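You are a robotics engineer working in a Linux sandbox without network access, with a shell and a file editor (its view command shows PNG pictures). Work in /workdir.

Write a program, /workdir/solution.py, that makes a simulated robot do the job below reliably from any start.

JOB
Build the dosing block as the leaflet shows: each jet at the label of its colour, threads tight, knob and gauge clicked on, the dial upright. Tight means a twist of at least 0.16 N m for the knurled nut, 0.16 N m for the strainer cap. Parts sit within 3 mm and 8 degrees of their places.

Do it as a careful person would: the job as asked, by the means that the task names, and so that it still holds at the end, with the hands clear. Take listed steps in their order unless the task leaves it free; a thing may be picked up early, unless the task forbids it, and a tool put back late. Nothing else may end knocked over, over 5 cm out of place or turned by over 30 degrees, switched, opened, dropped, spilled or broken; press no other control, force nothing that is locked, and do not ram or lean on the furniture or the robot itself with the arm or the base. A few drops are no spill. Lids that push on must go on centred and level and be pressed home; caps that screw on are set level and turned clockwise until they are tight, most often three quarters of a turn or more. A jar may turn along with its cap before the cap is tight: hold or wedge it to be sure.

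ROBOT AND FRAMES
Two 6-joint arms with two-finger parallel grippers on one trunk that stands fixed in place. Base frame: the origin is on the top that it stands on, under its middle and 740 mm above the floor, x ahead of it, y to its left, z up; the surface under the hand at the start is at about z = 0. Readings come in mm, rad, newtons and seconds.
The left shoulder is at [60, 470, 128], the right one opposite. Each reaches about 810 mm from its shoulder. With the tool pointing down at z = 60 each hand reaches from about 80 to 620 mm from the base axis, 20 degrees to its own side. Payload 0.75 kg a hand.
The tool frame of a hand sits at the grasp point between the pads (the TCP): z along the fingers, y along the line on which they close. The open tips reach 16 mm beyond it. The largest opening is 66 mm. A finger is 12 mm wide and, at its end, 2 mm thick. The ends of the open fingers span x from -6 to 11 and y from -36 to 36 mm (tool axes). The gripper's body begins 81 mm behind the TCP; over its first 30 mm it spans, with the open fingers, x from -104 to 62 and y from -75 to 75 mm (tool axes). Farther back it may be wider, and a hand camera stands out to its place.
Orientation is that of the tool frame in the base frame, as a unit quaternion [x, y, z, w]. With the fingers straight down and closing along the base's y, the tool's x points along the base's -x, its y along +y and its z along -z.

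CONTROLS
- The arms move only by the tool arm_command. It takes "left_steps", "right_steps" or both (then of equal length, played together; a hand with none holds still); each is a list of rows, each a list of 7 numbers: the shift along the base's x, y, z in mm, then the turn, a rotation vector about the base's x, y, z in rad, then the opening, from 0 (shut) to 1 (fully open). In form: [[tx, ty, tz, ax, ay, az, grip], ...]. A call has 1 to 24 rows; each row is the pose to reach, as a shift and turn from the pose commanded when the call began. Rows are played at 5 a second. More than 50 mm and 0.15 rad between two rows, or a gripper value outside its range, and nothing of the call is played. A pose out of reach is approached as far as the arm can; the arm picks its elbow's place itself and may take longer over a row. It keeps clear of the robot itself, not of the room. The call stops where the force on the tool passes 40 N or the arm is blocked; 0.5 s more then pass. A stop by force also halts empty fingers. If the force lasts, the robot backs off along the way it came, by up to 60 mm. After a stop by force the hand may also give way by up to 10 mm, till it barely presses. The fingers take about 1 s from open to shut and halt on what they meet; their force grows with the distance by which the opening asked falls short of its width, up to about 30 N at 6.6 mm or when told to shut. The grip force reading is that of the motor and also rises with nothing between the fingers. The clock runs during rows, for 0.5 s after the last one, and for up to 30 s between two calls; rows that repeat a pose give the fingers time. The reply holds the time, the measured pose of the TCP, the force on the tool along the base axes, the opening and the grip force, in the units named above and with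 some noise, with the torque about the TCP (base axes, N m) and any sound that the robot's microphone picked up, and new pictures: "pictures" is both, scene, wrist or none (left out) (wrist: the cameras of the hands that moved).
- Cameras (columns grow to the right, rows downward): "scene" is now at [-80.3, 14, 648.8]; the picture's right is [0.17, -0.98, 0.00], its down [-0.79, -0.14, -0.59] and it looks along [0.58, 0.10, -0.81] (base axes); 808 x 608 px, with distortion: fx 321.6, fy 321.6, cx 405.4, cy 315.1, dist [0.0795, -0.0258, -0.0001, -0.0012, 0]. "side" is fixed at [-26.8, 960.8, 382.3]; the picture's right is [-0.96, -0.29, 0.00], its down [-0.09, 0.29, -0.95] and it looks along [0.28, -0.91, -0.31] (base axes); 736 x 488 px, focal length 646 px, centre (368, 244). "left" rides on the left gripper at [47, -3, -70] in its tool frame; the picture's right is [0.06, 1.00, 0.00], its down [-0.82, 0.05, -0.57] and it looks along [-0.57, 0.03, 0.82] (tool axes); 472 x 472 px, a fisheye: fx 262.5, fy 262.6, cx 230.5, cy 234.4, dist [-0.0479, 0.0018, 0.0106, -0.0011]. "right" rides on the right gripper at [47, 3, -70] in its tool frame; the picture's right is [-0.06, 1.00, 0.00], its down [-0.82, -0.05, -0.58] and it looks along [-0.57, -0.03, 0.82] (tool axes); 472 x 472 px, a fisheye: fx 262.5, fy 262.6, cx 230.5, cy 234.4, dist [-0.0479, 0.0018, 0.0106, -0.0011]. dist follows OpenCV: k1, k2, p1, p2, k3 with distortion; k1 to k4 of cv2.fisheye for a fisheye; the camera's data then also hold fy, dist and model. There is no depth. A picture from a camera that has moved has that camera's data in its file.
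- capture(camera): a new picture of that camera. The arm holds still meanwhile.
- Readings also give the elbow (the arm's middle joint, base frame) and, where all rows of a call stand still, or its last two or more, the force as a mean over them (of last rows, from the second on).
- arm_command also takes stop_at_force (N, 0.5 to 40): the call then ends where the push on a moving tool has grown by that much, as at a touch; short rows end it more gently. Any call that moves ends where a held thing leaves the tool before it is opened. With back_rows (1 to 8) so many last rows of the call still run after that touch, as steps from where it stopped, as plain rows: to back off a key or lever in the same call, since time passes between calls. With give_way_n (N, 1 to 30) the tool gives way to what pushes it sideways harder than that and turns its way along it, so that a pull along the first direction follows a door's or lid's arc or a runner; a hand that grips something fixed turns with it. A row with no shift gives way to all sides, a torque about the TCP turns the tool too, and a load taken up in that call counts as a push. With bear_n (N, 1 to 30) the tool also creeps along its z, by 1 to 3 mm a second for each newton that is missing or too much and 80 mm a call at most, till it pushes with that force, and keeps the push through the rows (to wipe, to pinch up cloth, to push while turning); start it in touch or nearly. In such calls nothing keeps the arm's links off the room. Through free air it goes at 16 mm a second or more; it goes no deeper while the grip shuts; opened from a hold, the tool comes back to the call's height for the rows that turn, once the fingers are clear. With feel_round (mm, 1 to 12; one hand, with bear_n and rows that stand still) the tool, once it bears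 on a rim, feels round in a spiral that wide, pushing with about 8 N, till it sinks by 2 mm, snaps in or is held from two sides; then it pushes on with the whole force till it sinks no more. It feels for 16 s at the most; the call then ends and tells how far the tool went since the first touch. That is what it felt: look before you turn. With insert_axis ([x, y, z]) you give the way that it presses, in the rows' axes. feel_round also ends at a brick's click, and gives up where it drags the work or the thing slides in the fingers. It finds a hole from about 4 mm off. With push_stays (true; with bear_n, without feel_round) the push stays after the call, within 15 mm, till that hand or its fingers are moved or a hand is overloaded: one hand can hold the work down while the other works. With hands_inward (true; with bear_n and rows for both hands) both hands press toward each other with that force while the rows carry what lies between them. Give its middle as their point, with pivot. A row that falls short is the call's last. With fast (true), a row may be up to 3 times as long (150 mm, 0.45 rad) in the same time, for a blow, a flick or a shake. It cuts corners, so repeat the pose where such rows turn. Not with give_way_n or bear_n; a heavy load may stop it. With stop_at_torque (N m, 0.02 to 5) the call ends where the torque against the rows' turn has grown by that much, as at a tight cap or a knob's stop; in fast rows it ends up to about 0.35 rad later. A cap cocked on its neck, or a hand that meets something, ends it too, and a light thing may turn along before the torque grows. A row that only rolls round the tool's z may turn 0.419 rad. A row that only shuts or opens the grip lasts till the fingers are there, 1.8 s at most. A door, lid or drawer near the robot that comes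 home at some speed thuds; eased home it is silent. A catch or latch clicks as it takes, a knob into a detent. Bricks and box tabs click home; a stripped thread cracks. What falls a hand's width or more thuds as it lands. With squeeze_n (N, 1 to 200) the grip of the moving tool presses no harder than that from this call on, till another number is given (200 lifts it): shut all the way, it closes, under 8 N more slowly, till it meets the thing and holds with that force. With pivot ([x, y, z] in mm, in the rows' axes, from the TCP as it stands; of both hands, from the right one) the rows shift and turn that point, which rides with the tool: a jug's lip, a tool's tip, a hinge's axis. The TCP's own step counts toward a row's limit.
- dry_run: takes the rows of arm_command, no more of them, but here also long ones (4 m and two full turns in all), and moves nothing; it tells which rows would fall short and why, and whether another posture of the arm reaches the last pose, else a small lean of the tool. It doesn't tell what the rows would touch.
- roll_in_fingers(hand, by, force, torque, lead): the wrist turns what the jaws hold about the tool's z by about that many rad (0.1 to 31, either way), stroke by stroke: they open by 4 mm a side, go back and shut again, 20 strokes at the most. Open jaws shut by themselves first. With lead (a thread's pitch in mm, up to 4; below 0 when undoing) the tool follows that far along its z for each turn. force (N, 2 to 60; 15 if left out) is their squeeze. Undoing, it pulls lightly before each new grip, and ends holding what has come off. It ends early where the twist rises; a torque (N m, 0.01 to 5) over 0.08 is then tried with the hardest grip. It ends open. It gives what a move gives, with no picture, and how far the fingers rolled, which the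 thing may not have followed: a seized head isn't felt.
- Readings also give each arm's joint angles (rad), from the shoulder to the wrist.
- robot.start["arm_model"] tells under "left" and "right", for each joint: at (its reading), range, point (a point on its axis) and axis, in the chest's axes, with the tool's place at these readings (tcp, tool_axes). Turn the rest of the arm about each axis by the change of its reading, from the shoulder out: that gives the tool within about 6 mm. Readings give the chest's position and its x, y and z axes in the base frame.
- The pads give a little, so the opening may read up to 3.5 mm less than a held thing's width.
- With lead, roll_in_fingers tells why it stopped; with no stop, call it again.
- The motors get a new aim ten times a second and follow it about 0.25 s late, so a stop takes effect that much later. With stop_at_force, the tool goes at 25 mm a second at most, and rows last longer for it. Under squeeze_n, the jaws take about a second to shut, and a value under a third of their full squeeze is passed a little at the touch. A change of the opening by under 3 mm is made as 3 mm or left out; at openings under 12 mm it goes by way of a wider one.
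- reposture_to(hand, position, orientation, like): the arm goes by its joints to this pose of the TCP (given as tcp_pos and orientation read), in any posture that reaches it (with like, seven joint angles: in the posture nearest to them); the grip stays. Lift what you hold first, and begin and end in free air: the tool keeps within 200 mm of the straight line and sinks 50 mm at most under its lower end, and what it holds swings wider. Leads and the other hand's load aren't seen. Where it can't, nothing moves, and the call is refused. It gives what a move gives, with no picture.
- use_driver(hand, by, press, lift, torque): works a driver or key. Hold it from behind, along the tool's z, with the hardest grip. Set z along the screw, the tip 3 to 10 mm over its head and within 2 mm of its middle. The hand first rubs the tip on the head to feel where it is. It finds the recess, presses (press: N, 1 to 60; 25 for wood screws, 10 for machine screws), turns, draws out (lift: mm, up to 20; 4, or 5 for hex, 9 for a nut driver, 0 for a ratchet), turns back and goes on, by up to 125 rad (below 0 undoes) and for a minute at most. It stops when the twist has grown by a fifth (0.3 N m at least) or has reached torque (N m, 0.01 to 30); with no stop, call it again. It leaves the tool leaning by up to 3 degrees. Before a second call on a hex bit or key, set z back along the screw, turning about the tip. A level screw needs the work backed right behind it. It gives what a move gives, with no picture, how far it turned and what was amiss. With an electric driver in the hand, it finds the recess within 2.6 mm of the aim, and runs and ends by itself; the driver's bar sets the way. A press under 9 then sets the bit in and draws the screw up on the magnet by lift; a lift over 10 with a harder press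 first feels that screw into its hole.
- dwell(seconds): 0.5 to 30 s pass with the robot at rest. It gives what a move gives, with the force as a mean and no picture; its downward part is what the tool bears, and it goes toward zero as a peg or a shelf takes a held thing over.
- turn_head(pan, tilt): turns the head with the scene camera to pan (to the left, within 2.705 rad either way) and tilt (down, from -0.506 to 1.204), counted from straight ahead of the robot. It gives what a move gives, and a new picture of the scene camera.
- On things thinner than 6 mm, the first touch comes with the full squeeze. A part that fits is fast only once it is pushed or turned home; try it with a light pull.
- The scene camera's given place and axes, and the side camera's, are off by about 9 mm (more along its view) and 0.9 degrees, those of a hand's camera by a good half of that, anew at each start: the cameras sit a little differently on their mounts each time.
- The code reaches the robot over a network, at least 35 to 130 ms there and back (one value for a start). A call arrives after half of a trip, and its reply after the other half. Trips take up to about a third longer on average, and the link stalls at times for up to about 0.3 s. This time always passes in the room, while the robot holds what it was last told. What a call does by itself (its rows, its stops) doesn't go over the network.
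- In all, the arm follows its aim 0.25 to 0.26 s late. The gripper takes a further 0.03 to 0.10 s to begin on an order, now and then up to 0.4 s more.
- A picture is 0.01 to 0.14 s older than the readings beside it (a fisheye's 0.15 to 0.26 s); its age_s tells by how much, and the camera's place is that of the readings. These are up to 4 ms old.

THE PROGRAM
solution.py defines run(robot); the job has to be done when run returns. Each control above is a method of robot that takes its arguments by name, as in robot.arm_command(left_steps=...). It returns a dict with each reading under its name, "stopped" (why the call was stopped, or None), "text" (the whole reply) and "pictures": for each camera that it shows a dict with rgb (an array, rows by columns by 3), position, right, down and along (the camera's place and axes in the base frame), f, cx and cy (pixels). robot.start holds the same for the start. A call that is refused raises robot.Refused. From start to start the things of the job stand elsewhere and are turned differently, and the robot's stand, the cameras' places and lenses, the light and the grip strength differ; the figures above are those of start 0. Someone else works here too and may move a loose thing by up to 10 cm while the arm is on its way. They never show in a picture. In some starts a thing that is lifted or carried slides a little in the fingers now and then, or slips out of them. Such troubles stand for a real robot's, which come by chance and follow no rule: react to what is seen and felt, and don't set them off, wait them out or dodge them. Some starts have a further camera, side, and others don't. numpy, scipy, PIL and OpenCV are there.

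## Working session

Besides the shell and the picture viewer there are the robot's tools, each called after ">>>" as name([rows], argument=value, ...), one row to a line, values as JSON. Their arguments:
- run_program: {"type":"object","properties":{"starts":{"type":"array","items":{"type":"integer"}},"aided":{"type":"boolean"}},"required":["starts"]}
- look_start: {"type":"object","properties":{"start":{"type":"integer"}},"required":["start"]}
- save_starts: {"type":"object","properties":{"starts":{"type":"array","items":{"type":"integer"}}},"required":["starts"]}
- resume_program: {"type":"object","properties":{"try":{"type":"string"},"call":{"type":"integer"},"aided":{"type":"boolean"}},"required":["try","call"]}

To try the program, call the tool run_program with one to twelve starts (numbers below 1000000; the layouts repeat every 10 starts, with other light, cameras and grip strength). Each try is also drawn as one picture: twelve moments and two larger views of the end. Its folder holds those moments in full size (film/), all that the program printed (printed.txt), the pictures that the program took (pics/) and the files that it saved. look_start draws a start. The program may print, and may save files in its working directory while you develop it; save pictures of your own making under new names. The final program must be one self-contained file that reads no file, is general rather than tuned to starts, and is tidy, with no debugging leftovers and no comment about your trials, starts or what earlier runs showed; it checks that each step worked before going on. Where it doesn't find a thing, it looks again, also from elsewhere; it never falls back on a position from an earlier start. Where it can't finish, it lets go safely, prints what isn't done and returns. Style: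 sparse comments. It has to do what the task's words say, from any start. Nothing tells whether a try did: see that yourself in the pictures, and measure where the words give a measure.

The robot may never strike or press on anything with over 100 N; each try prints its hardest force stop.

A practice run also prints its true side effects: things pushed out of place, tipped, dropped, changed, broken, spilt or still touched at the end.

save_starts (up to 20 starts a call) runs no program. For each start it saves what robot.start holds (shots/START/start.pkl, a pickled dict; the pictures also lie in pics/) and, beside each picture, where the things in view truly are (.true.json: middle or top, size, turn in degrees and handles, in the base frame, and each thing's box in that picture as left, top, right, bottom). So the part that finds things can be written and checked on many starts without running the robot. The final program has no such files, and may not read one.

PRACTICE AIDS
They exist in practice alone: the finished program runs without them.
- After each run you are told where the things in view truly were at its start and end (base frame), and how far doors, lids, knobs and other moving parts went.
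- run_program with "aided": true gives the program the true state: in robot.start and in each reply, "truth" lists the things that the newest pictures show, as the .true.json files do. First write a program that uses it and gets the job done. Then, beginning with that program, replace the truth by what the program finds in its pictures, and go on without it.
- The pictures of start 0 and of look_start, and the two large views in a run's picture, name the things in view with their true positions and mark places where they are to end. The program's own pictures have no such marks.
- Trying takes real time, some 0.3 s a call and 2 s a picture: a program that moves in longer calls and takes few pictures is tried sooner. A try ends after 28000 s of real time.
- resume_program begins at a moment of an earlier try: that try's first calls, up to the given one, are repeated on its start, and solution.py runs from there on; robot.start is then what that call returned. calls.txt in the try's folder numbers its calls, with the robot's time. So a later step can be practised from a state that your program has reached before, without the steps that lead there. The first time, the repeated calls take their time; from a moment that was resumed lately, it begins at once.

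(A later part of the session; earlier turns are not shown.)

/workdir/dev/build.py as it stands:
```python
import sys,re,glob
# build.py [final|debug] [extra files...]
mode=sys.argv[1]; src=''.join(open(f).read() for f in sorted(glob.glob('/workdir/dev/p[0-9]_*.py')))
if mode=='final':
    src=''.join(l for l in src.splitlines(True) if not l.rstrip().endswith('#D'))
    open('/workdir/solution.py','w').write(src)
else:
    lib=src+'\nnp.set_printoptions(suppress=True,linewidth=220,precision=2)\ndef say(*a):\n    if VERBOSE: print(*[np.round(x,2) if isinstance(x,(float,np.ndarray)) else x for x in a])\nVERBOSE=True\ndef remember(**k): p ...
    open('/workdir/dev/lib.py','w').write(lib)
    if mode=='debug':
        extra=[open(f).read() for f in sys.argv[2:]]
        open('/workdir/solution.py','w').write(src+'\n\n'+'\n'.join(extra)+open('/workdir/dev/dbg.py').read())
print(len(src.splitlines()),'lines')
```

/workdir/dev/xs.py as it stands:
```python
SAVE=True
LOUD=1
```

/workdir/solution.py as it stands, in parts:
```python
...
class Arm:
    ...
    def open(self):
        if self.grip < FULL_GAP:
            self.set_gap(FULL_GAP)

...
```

```bash
cd /workdir/dev; cat p3_parts.py
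```

```text
# ---------------------------------------------------------------- parts

@dataclass(frozen=True)
class Kind:
    """A round part, from its foot up."""
    name: str
    layers: tuple      # radius, bottom, top
    rings: tuple       # further visible circles: radius, height
    hue: tuple         # ranges for the colour of its upper face
    saturation: tuple
    value: tuple       # relative to the surroundings
    face: int          # the layer that has this face
    held: int          # the layer that is gripped
    tips: float        # height of the fingertips when gripping
    bore: float = 0.0  # radius of the opening in its foot
    leans: tuple = (1.57,)  # tilts at which it can lie

    @property
    def height(self):
        return max([top for _, _, top in self.layers] + [z for _, z in self.rings])

    @property
    def radius(self):
        return max(radius for radius, _, _ in self.layers)

    @property
    def width(self):
        return 2 * self.layers[self.held][0]

    def likeness(self, rgb, level):
        hsv = cv2.cvtColor(rgb.clip(0, 235).reshape(-1, 1, 3), cv2.COLOR_RGB2HSV).reshape(rgb.shape)
        hue, saturation, value = (hsv[..., 0] + 60) % 360 - 60, hsv[..., 1], rgb.max(-1)
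        margins = [np.minimum(x - low, high - x) / soft for x, (low, high), soft in
                   ((hue, self.hue, 5), (saturation, self.saturation, 0.08), (value / level, self.value, 0.12))]
        return np.clip(np.min(margins, 0) + 0.5, 0, 1)


ANY, VIVID, PALE, BRIGHT = (-99, 999), (0.3, 9), (-9, 0.2), (1.0, 99)
VALVE = Kind("check valve", ((9.5, 0, 13.7), (12.45, 13.7, 26)), ((6.35, 26),), ANY, PALE, BRIGHT, 1, 1, 16.5, 0.0, (1.5,))
JETS = {colour: Kind(colour + " jet", ((5.5, 0, 6.5), (8.75, 6.5, 17)), ((1.0, 17),), hue, VIVID, ANY, 1, 1, 9.0)
        for colour, hue in (("red", (-30, 12)), ("green", (95, 160)), ("blue", (198, 245)))}
TAIL = Kind("hose tail", ((12.75, 0, 13), (5.25, 13, 43)), ((3.45, 43),), (26, 48), (0.4, 9), ANY, 0, 1, 17.0, 9.2, (1.57, 1.82))
NUT = Kind("knurled nut", ((19.3, 0, 38),), ((6.9, 38),), ANY, (-9, 0.45), (-9, 1.0), 0, 0, 14.0, 15.5)
STRAINER = Kind("mesh strainer", ((9.85, 0, 40),), ((9.85, 8.5), (9.85, 36.4)), ANY, PALE, BRIGHT, 0, 0, 22.0)
CAP = Kind("strainer cap", ((18.9, 0, 40.8),), ((16.0, 44),), (160, 195), VIVID, ANY, 0, 0, 17.0, 15.6)
KNOB = Kind("flow knob", ((16.9, 0, 18.6),), ((15.1, 21),), (44, 68), (0.4, 9), ANY, 0, 0, 7.0, 4.3)
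GAUGE = Kind("gauge", ((4.8, 0, 17.8), (21.95, 17.8, 37.2)), ((20.05, 38), (1.3, 38)), ANY, PALE, BRIGHT, 1, 1, 21.0, 0.0, (1.57, 0.8))
KINDS = [VALVE, *JETS.values(), TAIL, NUT, STRAINER, CAP, KNOB, GAUGE]


class Thing:
    def __init__(self, kind, pose):
        self.kind, self.pose, self.score = kind, pose, 0.0

    @property
    def middle(self):
        return self.pose(self.kind.height / 2 * EZ)

    @property
    def lowest(self):
        rise = self.pose.axis[2]
        return self.pose.p[2] + min(z * rise - radius * np.sqrt(max(0, 1 - rise ** 2))
                                    for radius, *ends in self.kind.layers for z in ends)

    @property
    def merit(self):
        return self.score - 0.06 * (self.pose.tilt > 0.2) - 0.05 * (self.pose.tilt > 2.9)

    def outline(self, view, others=()):
        eye, parts = self.pose.inv()(view.pose.p), []
        for radius, bottom, top in self.kind.layers:
            parts += [circle(z * EZ, radius, count=int(12 + 1.6 * radius)) for z in (bottom, top)]
            for side in (1, -1) if norm(eye[:2]) > radius else ():
                out = heading(bearing(eye) + side * np.arccos(radius / norm(eye[:2])))
                parts.append(line(radius * out + bottom * EZ, radius * out + top * EZ, out, int(1 + (top - bottom) / 2.5)))
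        parts += [circle(z * EZ, radius, count=int(8 + radius)) for radius, z in self.kind.rings]
        if self.kind.bore:
            parts.append(circle(np.zeros(3), self.kind.bore, LIGHTER, int(8 + 2 * self.kind.bore)))
        edges = Edges.join(parts).moved(self.pose)
        covered = hidden(edges.points, view.pose.p, self.pose, self.kind.layers, -0.25)
        if eye[2] < self.kind.height:
            covered |= self.pose.inv()(edges.points)[:, 2] > max(self.kind.height, self.kind.layers[-1][2] + 0.2) - 0.1
        for other in others:
            if other is not self:
                covered |= hidden(edges.points, view.pose.p, other.pose, other.kind.layers, 0.5)
        edges = edges.only(~covered)
        cells = np.round(view.project(edges.points) / (1.5 * view.scale(self.middle))) @ [1, 1j]
        return edges.only(np.unique(cells, return_index=True)[1])

    def fit(self, view, spread, reaches, others=(), enough=0.45):
        """Moves the thing to where the picture shows it. The reaches are in mm."""
        if self.kind is GAUGE and unit(view.pose.p - self.middle) @ self.pose.axis > 0.4:
            self.pose, self.score = match_dial(view, self.pose, spread, round(2 * reaches[0]))
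            return
        sharp = view.scale(self.middle)
        match = align(view, self.outline(view, others), self.middle, spread, [max(1.5, mm * sharp) for mm in reaches])
        self.pose, self.score = match.motion * self.pose, match.score * min(1, match.seen / enough)

    def snap(self, view, reach):
        """Shifts the thing level to where its outline matches best."""
        points, along = self.outline(view).data[:, :2].transpose(1, 0, 2)
        uv = view.project(points)
        phase = -np.exp(2j * np.angle((view.project(points + 0.1 * along) - uv) @ [1, 1j]))
        shifts = grid(np.zeros(3), reach, 1.25).reshape(-1, 3)
        moved = uv + (view.project(self.middle + shifts) - view.project(self.middle))[:, None]
        scores = (sample(view.slopes, moved) * np.c_[phase.real, phase.imag]).sum(-1).mean(-1)
        self.pose, self.score = Pose(self.pose.p + shifts[scores.argmax()], self.pose.R), scores.max()

    def right_way_round(self, view):
        """Whether the end that faces the camera is dark where it is open, and only there."""
        kind, eye = self.kind, self.pose.inv()(view.pose.p)
        if kind not in (NUT, CAP, KNOB) or -0.1 * norm(eye) < eye[2] < kind.height + 0.1 * norm(eye):
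            return True
        end = (eye[2] > 0) * kind.height * EZ
        middle, inside, rim = (np.median(view.colours(self.pose(circle(end, radius).points)).sum(1))
                               for radius in (0.2 * kind.bore, 0.7 * kind.bore, (kind.bore + kind.radius) / 2))
        if eye[2] < 0:
            return inside < 0.7 * rim
        return inside > 0.7 * rim and (kind is not NUT or middle < 0.7 * rim)

    def refine(self, view, others):
        if self.pose.tilt < 0.2:
            self.fit(view, (2, 2, 3, 0.03, 0.03, 1e-4), (1.5, 1, 0.7), others)
        else:
            self.fit(view, (2, 2, 2, 0.05, 0.05, 0.05), (1.5, 1, 0.7), others)

    def colour_share(self, view):
        """How much of its upper face, or of its side if it lies, has its kind's colour."""
        radius, bottom, top = self.kind.layers[self.kind.face]
        if abs(self.pose.axis[2]) > 0.7:
            points = self.pose(circle((top if self.pose.axis[2] > 0 else bottom) * EZ, 0.78 * radius).points)
        else:
            toward = unit(view.pose.p - self.middle + 100 * EZ)
            toward = unit(toward - self.pose.axis * (toward @ self.pose.axis))
            points = np.array([self.pose(z * EZ) + radius * rot(self.pose.axis * turn) @ toward
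                               for z in np.linspace(bottom + 1.5, top - 1.5, 6) for turn in (-0.5, 0, 0.5)])
        rgb = view.colours(points[view.sees(points)]) if view.sees(points).sum() > 8 else np.zeros((1, 3), np.float32)
        glare = 0.4 * (self.kind is TAIL) * (rgb.min(1) > view.level)
        return float(np.maximum(self.kind.likeness(rgb, view.level), glare).mean())


def patches(view, kind, points):
    """How much a round or distinct patch of the kind's colour and size shows at each point of a grid."""
    step, radius = norm(points[0, 1] - points[0, 0]), kind.layers[kind.face][0]
    seen, rgb = view.sees(points).astype(np.float32), view.colours(points)
    offsets = grid(np.zeros(3), step * np.ceil((radius + 7) / step), step) @ [1, 1j, 0]

    def mean(values, inner, outer, weight=1.0):
        ring = ((abs(offsets) >= inner) & (abs(offsets) <= outer)).astype(np.float32)
        return cv2.filter2D(values * seen, -1, ring * weight) / np.maximum(cv2.filter2D(seen, -1, ring), 0.7 * ring.sum())

    like = kind.likeness(rgb, view.level)
    slope, phase = edge_directions(rgb, 0.003), np.exp(2j * np.angle(offsets))
    roundness = sum(mean(part(slope), radius - 1.2, radius + 1.2, part(phase)) for part in (np.real, np.imag))
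    return mean(like, 0.5 * radius, radius) * (roundness + 0.5) - 0.5 * mean(like, radius + 1.5, radius + 7)


def settle(view, trials):
    """The likeliest of these roughly placed things, fitted to the picture."""
    for thing in trials:
        thing.snap(view, 1.25 * round(4 + 0.4 * thing.kind.radius))
    trials = sorted(trials, key=lambda trial: -trial.score)[:5]
    for thing in trials:
        level = abs(thing.pose.axis[2]) > 0.99
        thing.fit(view, (2, 2, 2, 1e-4, 1e-4, 1e-4) if level else (2, 2, 2, 0.05, 0.05, 0.15), (3, 2))
        if thing.score > 0.2:
            thing.fit(view, (2, 2, 4, 0.03, 0.03, 1e-4) if level else (2, 2, 3, 0.08, 0.08, 0.1), (2, 1.5, 1, 0.7),
                      enough=0.6 if thing.pose.tilt < 0.2 else 0.85)
    return trials


def detect(view, kind, centre, half, floor, allowed, fallen=False):
    """The things of this kind that the picture shows round the centre, where it is allowed."""
    def guess(place, R):
        thing, ray = Thing(kind, Pose(R=R)), place - view.pose.p
        patch = thing.pose(np.mean(kind.layers[kind.face][1:]) * EZ)
        thing.pose.p = place + (patch[2] - thing.lowest + floor - place[2]) * ray / ray[2] - patch
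        return thing

    def likely(place, turns):
        return [thing for thing in settle(view, [guess(place, R) for R in turns])
                if thing.merit > (0.5 if kind.saturation is VIVID else 0.58) and -7 < thing.lowest - floor < 12
                and thing.colour_share(view) > 0.42 and thing.right_way_round(view)]

    points = grid(np.r_[centre[:2], floor + kind.layers[kind.face][2]], half + 2 * kind.radius, 1.5)
    merit = patches(view, kind, points)
    peaks = (merit == cv2.dilate(merit, np.ones((11, 11)))) & (merit > 0.2)
    places = [p for p in points[peaks][np.argsort(-merit[peaks])] if apart(p, centre) < half and allowed(p)][:6]
    trials = [likely(place, [np.eye(3)]) for place in places]
    if fallen and not any(thing.score > 0.72 for things in trials for thing in things):
        turns = [rot(heading(spin) * tilt) for spin in SPINS for tilt in kind.leans] + [DOWN] * (kind not in (TAIL, STRAINER))
        for place, things in zip(places, trials):
            if apart(place, view.pose.p) < 0.9 * view.pose.p[2]:
                things += likely(place, turns)
    return [max(things, key=lambda thing: thing.merit) for things in trials if things]


def standard(values):
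    return unit(values - values.mean())


DIAL = np.linalg.norm(grid(np.zeros(3), 20, 0.5), axis=-1) < 19


@functools.cache
def dial_print(blur, degrees):
    """The ink on the gauge's dial, at two pixels to a millimetre."""
    def at(radius, mark):
        return np.round(200 + 10 * radius * heading(np.radians(222 - 22 * mark))[:2] * [1, -1]).astype(int)

    ink = np.zeros((401, 401), np.uint8)
    for mark in range(13):
        cv2.line(ink, at(16.1, mark), at(18.5, mark), 255, 6)
    for text, middle in [(str(bar), at(11.6, 2 * bar)) for bar in range(7)] + [("bar", np.array([200, 306]))]:
        size = np.array(cv2.getTextSize(text, cv2.FONT_HERSHEY_SIMPLEX, 2, 1)[0])
        cv2.putText(ink, text, middle - size * [1, -1] // 2, cv2.FONT_HERSHEY_SIMPLEX, 2, 255, 8)
    cv2.line(ink, at(0, 0), at(14, 0), 255, 10)
    cv2.circle(ink, at(0, 0), 16, 255, -1)
    ink = cv2.warpAffine(ink, cv2.getRotationMatrix2D((200, 200), degrees, 1), ink.shape)
    ink = np.sqrt(cv2.GaussianBlur(ink.astype(np.float32), (0, 0), 10 * blur)[::-5, ::5] + 20)
    ink[DIAL], ink[~DIAL] = standard(ink[DIAL]), 0
    return ink


def match_dial(view, pose, spread, reach):
    """The gauge's pose by the print on its dial, with y toward the dial's top, and how well that matches."""
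    top = GAUGE.height * EZ
    blur = round(float(np.hypot(0.45, 1.1 / view.scale(pose(top)))) * 4) / 4

    def marks(pose, half=20):
        light = np.log(view.colours(pose(grid(top, half, 0.5)))[..., 1] + 20)
        dark = cv2.morphologyEx(light, cv2.MORPH_BLACKHAT, cv2.getStructuringElement(cv2.MORPH_ELLIPSE, (11, 11)))
        return np.sqrt(cv2.GaussianBlur(dark, (0, 0), 0.7) + 0.02)

    patch, options = marks(pose, 20 + reach), []
    for degrees in range(0, 360, 6):
        _, score, _, corner = cv2.minMaxLoc(cv2.matchTemplate(patch, dial_print(blur, degrees), cv2.TM_CCORR))
        options.append((-score, Pose([*(np.array(corner) / 2 - reach), 0], rot(np.radians(degrees) * EZ))))
    start, scale = pose * cheapest(options)[1], np.r_[spread[:5], 0.1]

    def moved(x):
        return about(start(top), np.r_[(x * scale)[:5], 0]) * start * Pose(R=rot(x[5] * scale[5] * EZ))

    def misfit(x):
        return standard(marks(moved(x))[DIAL]) - dial_print(blur, 0)[DIAL]

    x, steps = np.zeros(6), np.diag(np.minimum([0.15, 0.15, 0.5, 0.02, 0.02, 0.01] / scale, 1))
    if norm(misfit(x)) > 1.1:
        return pose, 0.0
    for _ in range(6):
        slope = np.array([(misfit(x + step) - misfit(x - step)) / (2 * step.sum()) for step in steps]).T
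        x = np.linalg.solve(slope.T @ slope + 0.002 * np.eye(6), slope.T @ (slope @ x - misfit(x)))
    return moved(x), 1 - norm(misfit(x)) ** 2 / 2
```

```bash
cd /workdir/dev; python build.py debug xs.py; python -m pyflakes ../solution.py 2>&1 | head; python -c "import ast;ast.parse(open('/workdir/solution.py').read())"
```

```text
1683 lines
python3.13: No module named pyflakes
```

>>> run_program(starts=[30,31,32,33,34,35,36,37,38,39])

```text
start 30: the program ran to its end; ended at 1707 s after 1193 calls; force stops 0; side effects: none; picture: runs/023_start30/film.png
truly, at the start (base frame, mm): dosing block middle [315.0, 106.0, 30.0], turned -166.0 degrees; check valve middle [405.0, 417.0, 17.0], turned -90.0 degrees; green jet middle [330.0, 293.0, 13.0], turned -90.0 degrees; hose tail middle [223.0, 487.0, 22.0], turned 121.0 degrees; check valve middle [405.0, 355.0, 17.0], turned -90.0 degrees; blue jet middle [292.0, 442.0, 13.0], turned 66.0 degrees; hose tail middle [161.0, 328.0, 22.0], turned 124.0 degrees; check valve middle [405.0, 293.0, 17.0], turned -90.0 degrees; red jet middle [318.0, 372.0, 13.0], turned 178.0 degrees; hose tail middle [170.0, 262.0, 22.0], turned 39.0 degrees; mesh strainer middle [330.0, -115.0, 24.0], turned -90.0 degrees; knurled nut middle [405.0, -107.0, 23.0], turned -90.0 degrees; knurled nut middle [405.0, -175.0, 23.0], turned -90.0 degrees; knurled nut middle [405.0, -243.0, 23.0], turned -90.0 degrees; strainer cap middle [337.0, -205.0, 26.0], turned -4.0 degrees; flow knob middle [227.0, -142.0, 15.0], turned 34.0 degrees
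truly, at the end (base frame, mm): dosing block middle [315.0, 106.0, 30.0], turned -167.0 degrees; check valve middle [323.0, 71.0, 59.0], turned -152.0 degrees; green jet middle [396.0, 89.0, 74.0], turned -77.0 degrees; hose tail middle [395.0, 89.0, 94.0], turned -107.0 degrees; check valve middle [396.0, 89.0, 59.0], turned -108.0 degrees; blue jet middle [323.0, 72.0, 74.0], turned 67.0 degrees; hose tail middle [251.0, 54.0, 94.0], turned 93.0 degrees; check valve middle [251.0, 54.0, 59.0], turned 163.0 degrees; red jet middle [251.0, 54.0, 74.0], turned 70.0 degrees; hose tail middle [323.0, 72.0, 94.0], turned 23.0 degrees; mesh strainer middle [380.0, 158.0, 58.0], turned 13.0 degrees; knurled nut middle [323.0, 71.0, 71.0], turned -20.0 degrees; knurled nut middle [250.0, 54.0, 71.0], turned -115.0 degrees; knurled nut middle [396.0, 89.0, 71.0], turned 32.0 degrees; strainer cap middle [379.0, 159.0, 64.0], turned 125.0 degrees; flow knob middle [307.0, 141.0, 49.0], turned -178.0 degrees
[1193] calls 1193 real 1673 cpu 121 sim 1707.0

start 31: the program ran to its end; ended at 1609 s after 1196 calls; force stops 0; side effects: none; picture: runs/023_start31/film.png
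truly, at the start (base frame, mm): dosing block middle [376.0, 101.0, 30.0], turned -95.0 degrees; check valve middle [405.0, 417.0, 17.0], turned -90.0 degrees; green jet middle [330.0, 293.0, 13.0], turned -90.0 degrees; hose tail middle [237.0, 403.0, 26.0], turned -178.0 degrees; check valve middle [405.0, 355.0, 17.0], turned -90.0 degrees; blue jet middle [305.0, 441.0, 13.0], turned -155.0 degrees; hose tail middle [283.0, 337.0, 26.0], turned 102.0 degrees; check valve middle [405.0, 293.0, 17.0], turned -90.0 degrees; red jet middle [282.0, 381.0, 13.0], turned 159.0 degrees; hose tail middle [225.0, 318.0, 26.0], turned 86.0 degrees; mesh strainer middle [330.0, -115.0, 24.0], turned -90.0 degrees; knurled nut middle [405.0, -107.0, 23.0], turned -90.0 degrees; knurled nut middle [405.0, -175.0, 23.0], turned -90.0 degrees; knurled nut middle [405.0, -243.0, 23.0], turned -90.0 degrees; strainer cap middle [339.0, -180.0, 26.0], turned -19.0 degrees; flow knob middle [185.0, -113.0, 11.0], turned 101.0 degrees
truly, at the end (base frame, mm): dosing block middle [375.0, 101.0, 30.0], turned -95.0 degrees; check valve middle [411.0, 98.0, 59.0], turned -96.0 degrees; green jet middle [417.0, 173.0, 74.0], turned -6.0 degrees; hose tail middle [405.0, 24.0, 94.0], turned 131.0 degrees; check valve middle [406.0, 24.0, 59.0], turned -139.0 degrees; blue jet middle [411.0, 98.0, 74.0], turned -101.0 degrees; hose tail middle [417.0, 174.0, 94.0], turned 171.0 degrees; check valve middle [417.0, 173.0, 59.0], turned -20.0 degrees; red jet middle [405.0, 24.0, 74.0], turned 155.0 degrees; hose tail middle [411.0, 98.0, 94.0], turned 125.0 degrees; mesh strainer middle [345.0, 179.0, 58.0], turned 84.0 degrees; knurled nut middle [411.0, 99.0, 71.0], turned 1.0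 degrees; knurled nut middle [405.0, 24.0, 71.0], turned -54.0 degrees; knurled nut middle [417.0, 173.0, 71.0], turned -11.0 degrees; strainer cap middle [345.0, 179.0, 64.0], turned -106.0 degrees; flow knob middle [339.0, 104.0, 49.0], turned 50.0 degrees
[1196] calls 1196 real 1534 cpu 120 sim 1608.8

start 32: the program ran to its end; ended at 1780 s after 1241 calls; force stops 0; side effects: none; picture: runs/023_start32/film.png
truly, at the start (base frame, mm): dosing block middle [307.0, 100.0, 30.0], turned -163.0 degrees; check valve middle [405.0, 417.0, 17.0], turned -90.0 degrees; green jet middle [330.0, 293.0, 13.0], turned -90.0 degrees; hose tail middle [300.0, 398.0, 26.0], turned -173.0 degrees; check valve middle [405.0, 355.0, 17.0], turned -90.0 degrees; blue jet middle [276.0, 487.0, 9.0], turned -107.0 degrees; hose tail middle [182.0, 244.0, 22.0], turned -142.0 degrees; check valve middle [405.0, 293.0, 17.0], turned -90.0 degrees; red jet middle [330.0, 355.0, 13.0], turned -90.0 degrees; hose tail middle [167.0, 348.0, 22.0], turned 13.0 degrees; mesh strainer middle [330.0, -115.0, 24.0], turned -90.0 degrees; knurled nut middle [405.0, -107.0, 23.0], turned -90.0 degrees; knurled nut middle [405.0, -175.0, 23.0], turned -90.0 degrees; knurled nut middle [405.0, -243.0, 23.0], turned -90.0 degrees; strainer cap middle [322.0, -202.0, 26.0], turned -104.0 degrees; flow knob middle [259.0, -155.0, 15.0], turned 25.0 degrees
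truly, at the end (base frame, mm): dosing block middle [307.0, 101.0, 30.0], turned -163.0 degrees; check valve middle [246.0, 44.0, 59.0], turned 151.0 degrees; green jet middle [389.0, 89.0, 74.0], turned -75.0 degrees; hose tail middle [317.0, 66.0, 94.0], turned 129.0 degrees; check valve middle [318.0, 66.0, 59.0], turned -148.0 degrees; blue jet middle [318.0, 66.0, 74.0], turned 179.0 degrees; hose tail middle [389.0, 89.0, 94.0], turned -97.0 degrees; check valve middle [389.0, 89.0, 59.0], turned -88.0 degrees; red jet middle [246.0, 44.0, 74.0], turned 166.0 degrees; hose tail middle [246.0, 44.0, 94.0], turned 89.0 degrees; mesh strainer middle [368.0, 157.0, 58.0], turned 136.0 degrees; knurled nut middle [317.0, 66.0, 71.0], turned -48.0 degrees; knurled nut middle [246.0, 44.0, 71.0], turned -95.0 degrees; knurled nut middle [389.0, 89.0, 71.0], turned 47.0 degrees; strainer cap middle [368.0, 157.0, 64.0], turned -21.0 degrees; flow knob middle [296.0, 135.0, 49.0], turned 146.0 degrees
[1241] calls 1241 real 1673 cpu 130 sim 1780.1

start 33: the program ran to its end; ended at 1617 s after 1120 calls; force stops 0; side effects: none; picture: runs/023_start33/film.png
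truly, at the start (base frame, mm): dosing block middle [357.0, 150.0, 30.0], turned -85.0 degrees; check valve middle [405.0, 467.0, 17.0], turned -90.0 degrees; green jet middle [330.0, 343.0, 13.0], turned -90.0 degrees; hose tail middle [278.0, 457.0, 26.0], turned 103.0 degrees; check valve middle [405.0, 405.0, 17.0], turned -90.0 degrees; blue jet middle [330.0, 467.0, 13.0], turned -90.0 degrees; hose tail middle [176.0, 299.0, 22.0], turned 102.0 degrees; check valve middle [405.0, 343.0, 17.0], turned -90.0 degrees; red jet middle [327.0, 426.0, 13.0], turned -134.0 degrees; hose tail middle [287.0, 356.0, 26.0], turned 25.0 degrees; mesh strainer middle [330.0, -65.0, 24.0], turned -90.0 degrees; knurled nut middle [405.0, -57.0, 23.0], turned -90.0 degrees; knurled nut middle [405.0, -125.0, 23.0], turned -90.0 degrees; knurled nut middle [405.0, -193.0, 23.0], turned -90.0 degrees; strainer cap middle [345.0, -254.0, 22.0], turned 130.0 degrees; flow knob middle [173.0, -22.0, 11.0], turned 9.0 degrees
truly, at the end (base frame, mm): dosing block middle [357.0, 150.0, 30.0], turned -85.0 degrees; check valve middle [400.0, 79.0, 59.0], turned -144.0 degrees; green jet middle [385.0, 228.0, 74.0], turned -13.0 degrees; hose tail middle [399.0, 79.0, 94.0], turned 48.0 degrees; check valve middle [393.0, 153.0, 59.0], turned -72.0 degrees; blue jet middle [393.0, 154.0, 74.0], turned -74.0 degrees; hose tail middle [393.0, 154.0, 94.0], turned 151.0 degrees; check valve middle [386.0, 228.0, 59.0], turned -44.0 degrees; red jet middle [399.0, 79.0, 74.0], turned -173.0 degrees; hose tail middle [385.0, 228.0, 94.0], turned 105.0 degrees; mesh strainer middle [315.0, 222.0, 58.0], turned 81.0 degrees; knurled nut middle [386.0, 229.0, 71.0], turned -31.0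 degrees; knurled nut middle [400.0, 79.0, 71.0], turned 1.0 degrees; knurled nut middle [393.0, 154.0, 71.0], turned -33.0 degrees; strainer cap middle [314.0, 222.0, 64.0], turned -7.0 degrees; flow knob middle [321.0, 147.0, 49.0], turned -92.0 degrees
[1120] calls 1120 real 1611 cpu 110 sim 1617.2

start 34: the program ran to its end; ended at 1800 s after 1232 calls; force stops 0; side effects: none; picture: runs/023_start34/film.png
truly, at the start (base frame, mm): dosing block middle [281.0, 112.0, 30.0], turned -3.0 degrees; check valve middle [405.0, 417.0, 17.0], turned -90.0 degrees; green jet middle [330.0, 293.0, 13.0], turned -90.0 degrees; hose tail middle [240.0, 398.0, 26.0], turned -37.0 degrees; check valve middle [405.0, 355.0, 17.0], turned -90.0 degrees; blue jet middle [316.0, 421.0, 13.0], turned -38.0 degrees; hose tail middle [171.0, 253.0, 22.0], turned 124.0 degrees; check valve middle [405.0, 293.0, 17.0], turned -90.0 degrees; red jet middle [299.0, 330.0, 13.0], turned -50.0 degrees; hose tail middle [180.0, 347.0, 22.0], turned 78.0 degrees; mesh strainer middle [330.0, -115.0, 24.0], turned -90.0 degrees; knurled nut middle [405.0, -107.0, 23.0], turned -90.0 degrees; knurled nut middle [405.0, -175.0, 23.0], turned -90.0 degrees; knurled nut middle [405.0, -243.0, 23.0], turned -90.0 degrees; strainer cap middle [345.0, -226.0, 26.0], turned -172.0 degrees; flow knob middle [233.0, -164.0, 15.0], turned -93.0 degrees
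truly, at the end (base frame, mm): dosing block middle [281.0, 113.0, 30.0], turned -4.0 degrees; check valve middle [209.0, 154.0, 59.0], turned 85.0 degrees; green jet middle [209.0, 154.0, 74.0], turned 102.0 degrees; hose tail middle [358.0, 143.0, 94.0], turned 5.0 degrees; check valve middle [358.0, 144.0, 59.0], turned -49.0 degrees; blue jet middle [284.0, 149.0, 74.0], turned 47.0 degrees; hose tail middle [284.0, 149.0, 94.0], turned -75.0 degrees; check valve middle [284.0, 149.0, 59.0], turned -73.0 degrees; red jet middle [358.0, 144.0, 74.0], turned 7.0 degrees; hose tail middle [209.0, 154.0, 94.0], turned -31.0 degrees; mesh strainer middle [204.0, 82.0, 58.0], turned 177.0 degrees; knurled nut middle [283.0, 149.0, 71.0], turned 103.0 degrees; knurled nut middle [358.0, 144.0, 71.0], turned 15.0 degrees; knurled nut middle [209.0, 154.0, 71.0], turned -126.0 degrees; strainer cap middle [204.0, 83.0, 64.0], turned 145.0 degrees; flow knob middle [279.0, 77.0, 49.0], turned -123.0 degrees
[103] attempt 1: the fingers missed the check valve
[1232] calls 1232 real 1748 cpu 124 sim 1799.8

start 35: the program ran to its end; ended at 1676 s after 1220 calls; force stops 0; side effects: none; picture: runs/023_start35/film.png
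truly, at the start (base frame, mm): dosing block middle [331.0, 98.0, 30.0], turned -173.0 degrees; check valve middle [404.0, 466.0, 17.0], turned -90.0 degrees; green jet middle [328.0, 343.0, 13.0], turned -90.0 degrees; hose tail middle [254.0, 482.0, 26.0], turned 21.0 degrees; check valve middle [404.0, 404.0, 17.0], turned -91.0 degrees; blue jet middle [330.0, 486.0, 13.0], turned -172.0 degrees; hose tail middle [165.0, 349.0, 22.0], turned 52.0 degrees; check valve middle [403.0, 342.0, 17.0], turned -91.0 degrees; red jet middle [292.0, 398.0, 13.0], turned 37.0 degrees; hose tail middle [248.0, 400.0, 26.0], turned -24.0 degrees; mesh strainer middle [330.0, -65.0, 24.0], turned -90.0 degrees; knurled nut middle [405.0, -57.0, 23.0], turned -90.0 degrees; knurled nut middle [405.0, -125.0, 23.0], turned -90.0 degrees; knurled nut middle [405.0, -193.0, 23.0], turned -90.0 degrees; strainer cap middle [289.0, -262.0, 22.0], turned 105.0 degrees; flow knob middle [175.0, -97.0, 11.0], turned 57.0 degrees
truly, at the end (base frame, mm): dosing block middle [330.0, 99.0, 30.0], turned -173.0 degrees; check valve middle [334.0, 64.0, 59.0], turned -173.0 degrees; green jet middle [409.0, 72.0, 74.0], turned -83.0 degrees; hose tail middle [408.0, 73.0, 94.0], turned -20.0 degrees; check valve middle [409.0, 72.0, 59.0], turned -113.0 degrees; blue jet middle [334.0, 64.0, 74.0], turned 66.0 degrees; hose tail middle [260.0, 56.0, 94.0], turned 120.0 degrees; check valve middle [260.0, 55.0, 59.0], turned 141.0 degrees; red jet middle [260.0, 55.0, 74.0], turned -96.0 degrees; hose tail middle [334.0, 64.0, 94.0], turned -93.0 degrees; mesh strainer middle [401.0, 143.0, 58.0], turned 8.0 degrees; knurled nut middle [334.0, 64.0, 71.0], turned -138.0 degrees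; knurled nut middle [260.0, 55.0, 71.0], turned -164.0 degrees; knurled nut middle [409.0, 72.0, 71.0], turned -15.0 degrees; strainer cap middle [401.0, 144.0, 64.0], turned -156.0 degrees; flow knob middle [326.0, 135.0, 49.0], turned -161.0 degrees
[1080] attempt 1: the left arm was stopped on its way
[1220] calls 1220 real 1619 cpu 139 sim 1675.5

start 36: the program ran to its end; ended at 1623 s after 1204 calls; force stops 0; side effects: none; picture: runs/023_start36/film.png
truly, at the start (base frame, mm): dosing block middle [273.0, 91.0, 30.0], turned 177.0 degrees; check valve middle [405.0, 417.0, 17.0], turned -90.0 degrees; green jet middle [330.0, 293.0, 13.0], turned -90.0 degrees; hose tail middle [271.0, 383.0, 26.0], turned -166.0 degrees; check valve middle [405.0, 355.0, 17.0], turned -90.0 degrees; blue jet middle [277.0, 481.0, 9.0], turned 145.0 degrees; hose tail middle [180.0, 309.0, 22.0], turned -112.0 degrees; check valve middle [405.0, 293.0, 17.0], turned -90.0 degrees; red jet middle [310.0, 356.0, 13.0], turned 167.0 degrees; hose tail middle [232.0, 292.0, 26.0], turned -143.0 degrees; mesh strainer middle [330.0, -115.0, 24.0], turned -90.0 degrees; knurled nut middle [405.0, -107.0, 23.0], turned -90.0 degrees; knurled nut middle [405.0, -175.0, 23.0], turned -90.0 degrees; knurled nut middle [405.0, -243.0, 23.0], turned -90.0 degrees; strainer cap middle [330.0, -225.0, 26.0], turned -90.0 degrees; flow knob middle [163.0, -161.0, 11.0], turned 164.0 degrees
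truly, at the end (base frame, mm): dosing block middle [272.0, 93.0, 30.0], turned 178.0 degrees; check valve middle [196.0, 60.0, 59.0], turned 133.0 degrees; green jet middle [346.0, 54.0, 74.0], turned -106.0 degrees; hose tail middle [271.0, 57.0, 94.0], turned 103.0 degrees; check valve middle [271.0, 57.0, 59.0], turned 179.0 degrees; blue jet middle [271.0, 57.0, 74.0], turned 53.0 degrees; hose tail middle [197.0, 60.0, 94.0], turned 156.0 degrees; check valve middle [346.0, 54.0, 59.0], turned -107.0 degrees; red jet middle [197.0, 60.0, 74.0], turned 44.0 degrees; hose tail middle [346.0, 54.0, 94.0], turned -146.0 degrees; mesh strainer middle [349.0, 126.0, 58.0], turned -16.0 degrees; knurled nut middle [271.0, 57.0, 71.0], turned -69.0 degrees; knurled nut middle [196.0, 60.0, 71.0], turned -113.0 degrees; knurled nut middle [346.0, 54.0, 71.0], turned 16.0 degrees; strainer cap middle [349.0, 126.0, 64.0], turned 11.0 degrees; flow knob middle [274.0, 129.0, 49.0], turned -33.0 degrees
[1204] calls 1204 real 1588 cpu 114 sim 1622.8

start 37: the program ran to its end; ended at 1802 s after 1313 calls; force stops 0; side effects: none; picture: runs/023_start37/film.png
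truly, at the start (base frame, mm): dosing block middle [335.0, 78.0, 30.0], turned -86.0 degrees; check valve middle [405.0, 417.0, 17.0], turned -90.0 degrees; green jet middle [330.0, 293.0, 13.0], turned -90.0 degrees; hose tail middle [322.0, 489.0, 22.0], turned 171.0 degrees; check valve middle [405.0, 355.0, 17.0], turned -90.0 degrees; blue jet middle [285.0, 484.0, 9.0], turned -1.0 degrees; hose tail middle [189.0, 317.0, 22.0], turned 14.0 degrees; check valve middle [405.0, 293.0, 17.0], turned -90.0 degrees; red jet middle [304.0, 353.0, 13.0], turned 73.0 degrees; hose tail middle [255.0, 293.0, 26.0], turned -90.0 degrees; mesh strainer middle [330.0, -115.0, 24.0], turned -90.0 degrees; knurled nut middle [405.0, -107.0, 23.0], turned -90.0 degrees; knurled nut middle [405.0, -175.0, 23.0], turned -90.0 degrees; knurled nut middle [405.0, -243.0, 23.0], turned -90.0 degrees; strainer cap middle [348.0, -169.0, 26.0], turned -170.0 degrees; flow knob middle [160.0, -157.0, 11.0], turned -144.0 degrees
truly, at the end (base frame, mm): dosing block middle [335.0, 78.0, 30.0], turned -86.0 degrees; check valve middle [366.0, 155.0, 59.0], turned -25.0 degrees; green jet middle [366.0, 155.0, 74.0], turned -11.0 degrees; hose tail middle [371.0, 80.0, 94.0], turned 175.0 degrees; check valve middle [371.0, 80.0, 59.0], turned -71.0 degrees; blue jet middle [371.0, 80.0, 74.0], turned 20.0 degrees; hose tail middle [377.0, 6.0, 94.0], turned 3.0 degrees; check valve middle [377.0, 6.0, 59.0], turned -84.0 degrees; red jet middle [377.0, 6.0, 74.0], turned 46.0 degrees; hose tail middle [366.0, 155.0, 94.0], turned 4.0 degrees; mesh strainer middle [294.0, 150.0, 58.0], turned 124.0 degrees; knurled nut middle [371.0, 81.0, 71.0], turned -175.0 degrees; knurled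 nut middle [377.0, 6.0, 71.0], turned -132.0 degrees; knurled nut middle [366.0, 156.0, 71.0], turned 40.0 degrees; strainer cap middle [294.0, 150.0, 64.0], turned 76.0 degrees; flow knob middle [299.0, 75.0, 49.0], turned 115.0 degrees
[1313] calls 1313 real 1666 cpu 136 sim 1801.8

start 38: the program ran to its end; ended at 1575 s after 1136 calls; force stops 0; side effects: none; picture: runs/023_start38/film.png
truly, at the start (base frame, mm): dosing block middle [346.0, 94.0, 30.0], turned -94.0 degrees; check valve middle [405.0, 417.0, 17.0], turned -90.0 degrees; green jet middle [330.0, 293.0, 13.0], turned -90.0 degrees; hose tail middle [226.0, 473.0, 22.0], turned 104.0 degrees; check valve middle [405.0, 355.0, 17.0], turned -90.0 degrees; blue jet middle [281.0, 494.0, 9.0], turned 56.0 degrees; hose tail middle [165.0, 293.0, 22.0], turned -27.0 degrees; check valve middle [405.0, 293.0, 17.0], turned -90.0 degrees; red jet middle [277.0, 402.0, 13.0], turned -84.0 degrees; hose tail middle [191.0, 343.0, 22.0], turned 73.0 degrees; mesh strainer middle [330.0, -115.0, 24.0], turned -90.0 degrees; knurled nut middle [405.0, -107.0, 23.0], turned -90.0 degrees; knurled nut middle [405.0, -175.0, 23.0], turned -90.0 degrees; knurled nut middle [405.0, -243.0, 23.0], turned -90.0 degrees; strainer cap middle [93.0, -224.0, 22.0], turned 78.0 degrees; flow knob middle [179.0, -109.0, 11.0], turned 154.0 degrees
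truly, at the end (base frame, mm): dosing block middle [345.0, 95.0, 30.0], turned -94.0 degrees; check valve middle [377.0, 18.0, 59.0], turned -142.0 degrees; green jet middle [385.0, 167.0, 74.0], turned 11.0 degrees; hose tail middle [376.0, 19.0, 94.0], turned 84.0 degrees; check valve middle [386.0, 167.0, 59.0], turned -19.0 degrees; blue jet middle [381.0, 93.0, 74.0], turned 53.0 degrees; hose tail middle [380.0, 93.0, 94.0], turned 28.0 degrees; check valve middle [381.0, 93.0, 59.0], turned -62.0 degrees; red jet middle [376.0, 18.0, 74.0], turned -134.0 degrees; hose tail middle [386.0, 166.0, 94.0], turned 175.0 degrees; mesh strainer middle [314.0, 172.0, 58.0], turned 70.0 degrees; knurled nut middle [386.0, 168.0, 71.0], turned 1.0 degrees; knurled nut middle [376.0, 18.0, 71.0], turned -71.0 degrees; knurled nut middle [381.0, 93.0, 71.0], turned -25.0 degrees; strainer cap middle [314.0, 172.0, 64.0], turned -40.0 degrees; flow knob middle [309.0, 97.0, 49.0], turned 119.0 degrees
[1136] calls 1136 real 1502 cpu 110 sim 1575.1

start 39: the program ran to its end; ended at 2011 s after 906 calls; force stops 0; side effects: none; picture: runs/023_start39/film.png
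truly, at the start (base frame, mm): dosing block middle [301.0, 109.0, 30.0], turned 6.0 degrees; check valve middle [405.0, 417.0, 17.0], turned -90.0 degrees; green jet middle [330.0, 293.0, 13.0], turned -90.0 degrees; hose tail middle [190.0, 461.0, 22.0], turned -71.0 degrees; check valve middle [405.0, 355.0, 17.0], turned -90.0 degrees; blue jet middle [319.0, 450.0, 13.0], turned 54.0 degrees; hose tail middle [173.0, 352.0, 22.0], turned -101.0 degrees; check valve middle [405.0, 293.0, 17.0], turned -90.0 degrees; red jet middle [330.0, 355.0, 13.0], turned -90.0 degrees; hose tail middle [162.0, 304.0, 22.0], turned 169.0 degrees; mesh strainer middle [330.0, -115.0, 24.0], turned -90.0 degrees; knurled nut middle [405.0, -107.0, 23.0], turned -90.0 degrees; knurled nut middle [405.0, -175.0, 23.0], turned -90.0 degrees; knurled nut middle [405.0, -243.0, 23.0], turned -90.0 degrees; strainer cap middle [110.0, -205.0, 22.0], turned 110.0 degrees; flow knob middle [151.0, -101.0, 11.0], turned 87.0 degrees
truly, at the end (base frame, mm): dosing block middle [301.0, 109.0, 30.0], turned 6.0 degrees; check valve middle [223.0, 136.0, 59.0], turned 81.0 degrees; green jet middle [223.0, 136.0, 74.0], turned 113.0 degrees; hose tail middle [372.0, 151.0, 99.0], turned -19.0 degrees; check valve middle [372.0, 153.0, 59.0], turned -23.0 degrees; blue jet middle [297.0, 144.0, 74.0], turned 122.0 degrees; hose tail middle [297.0, 143.0, 94.0], turned 56.0 degrees; check valve middle [297.0, 144.0, 59.0], turned 8.0 degrees; red jet middle [372.0, 151.0, 80.0], turned 29.0 degrees; hose tail middle [223.0, 135.0, 94.0], turned 26.0 degrees; mesh strainer middle [330.0, -115.0, 24.0], turned -90.0 degrees; knurled nut middle [405.0, -107.0, 23.0], turned -90.0 degrees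; knurled nut middle [405.0, -175.0, 23.0], turned -90.0 degrees; knurled nut middle [405.0, -243.0, 23.0], turned -90.0 degrees; strainer cap middle [110.0, -205.0, 22.0], turned 110.0 degrees; flow knob middle [151.0, -101.0, 11.0], turned 87.0 degrees
[407] attempt 1: the hose tail does not sit in its place
[451] attempt 2: no hose tail is to be found within reach
[497] attempt 3: no hose tail is to be found within reach
[542] attempt 4: no hose tail is to be found within reach
[587] attempt 5: no hose tail is to be found within reach
[632] attempt 6: no hose tail is to be found within reach
[677] attempt 7: no hose tail is to be found within reach
[723] attempt 8: no hose tail is to be found within reach
[768] attempt 9: no hose tail is to be found within reach
[813] attempt 10: no hose tail is to be found within reach
[859] attempt 11: no hose tail is to be found within reach
[904] attempt 12: no hose tail is to be found within reach
[904] not done: hose tail, knurled nut, knurled nut, knurled nut, mesh strainer, strainer cap, gauge, flow knob
[906] calls 906 real 1821 cpu 567 sim 2011.3
```

```bash
cd /workdir/dev; cat rg.sh; grep -n "PLACED\|foot\|PRINT\|felt" ../runs/023_start39/say.txt | head -40 | cut -c1-200
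```

```text
# rg.sh run start from to
awk -F'[][]' -v a=$3 -v b=$4 '$2+0>=a && $2+0<=b' /workdir/runs/$(printf %03d $1)_start$2/say.txt | cut -c1-${5:-200}
51:[83] foot [ 0.52 -0.6   0.58] True drag 3.8
54:[90] PLACED check valve 0.9 [ 0.19 -0.45  1.56  0.26  0.68  0.  ]
61:[118] foot [ 0.45 -0.56 -0.11] True drag 3.9
64:[126] PLACED check valve 0.95 [ 0.17 -0.71  1.01  0.74 -0.49 -0.  ]
71:[153] foot [-0.07 -0.43  0.84] True drag 3.5
74:[160] PLACED check valve 0.95 [ 0.04 -0.29  1.81  0.19 -0.96  0.  ]
81:[188] foot [-0.05 -1.17  2.68] True drag 1.0
84:[195] PLACED green jet 0.65 [ 0.2   0.27 -0.54 -0.31 -0.14  0.  ]
91:[223] foot [ 0.6  -1.18  3.53] True drag 3.8
93:[224] felt -2.04 time_s: 333.4
101:[228] PLACED blue jet 0.88 [-0.03 -1.19  0.07  0.38 -0.14  0.  ]
110:[258] foot [ 0.86 -0.86  2.55] True drag 3.3
113:[265] PLACED red jet 0.87 [ 0.63 -0.85  0.9   0.34 -0.38  0.  ]
120:[294] foot [-0.18 -0.99 -2.34] True drag 3.4
123:[301] PLACED hose tail 0.67 [ 0.76 -0.43  1.1   0.    0.2  -0.  ]
134:[355] foot [ 0.12 -1.39 -0.51] True drag 2.8
137:[362] PLACED hose tail 0.7 [ 0.06 -1.31  0.   -0.02 -0.38 -0.  ]
145:[390] foot [ 0.59 -1.38  3.44] True drag 3.6
148:[399] PLACED hose tail 0.58 [ 0.16 -1.55  4.96  0.06 -0.6  -0.  ]
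150:[403] PLACED hose tail 0.51 [-0.57 -1.45  4.57 -1.83  2.32 -0.01]
152:[407] PLACED hose tail 0.34 [-0.97 -0.79  3.49  0.43  2.42  0.02]
153:[407] PRINT attempt 1: the hose tail does not sit in its place
173:[451] PRINT attempt 2: no hose tail is to be found within reach
193:[497] PRINT attempt 3: no hose tail is to be found within reach
213:[542] PRINT attempt 4: no hose tail is to be found within reach
233:[587] PRINT attempt 5: no hose tail is to be found within reach
253:[632] PRINT attempt 6: no hose tail is to be found within reach
273:[677] PRINT attempt 7: no hose tail is to be found within reach
293:[723] PRINT attempt 8: no hose tail is to be found within reach
313:[768] PRINT attempt 9: no hose tail is to be found within reach
333:[813] PRINT attempt 10: no hose tail is to be found within reach
353:[859] PRINT attempt 11: no hose tail is to be found within reach
373:[904] PRINT attempt 12: no hose tail is to be found within reach
374:[904] PRINT not done: hose tail, knurled nut, knurled nut, knurled nut, mesh strainer, strainer cap, gauge, flow knob
375:[906] PRINT calls 906 real 1821 cpu 567 sim 2011.3
```

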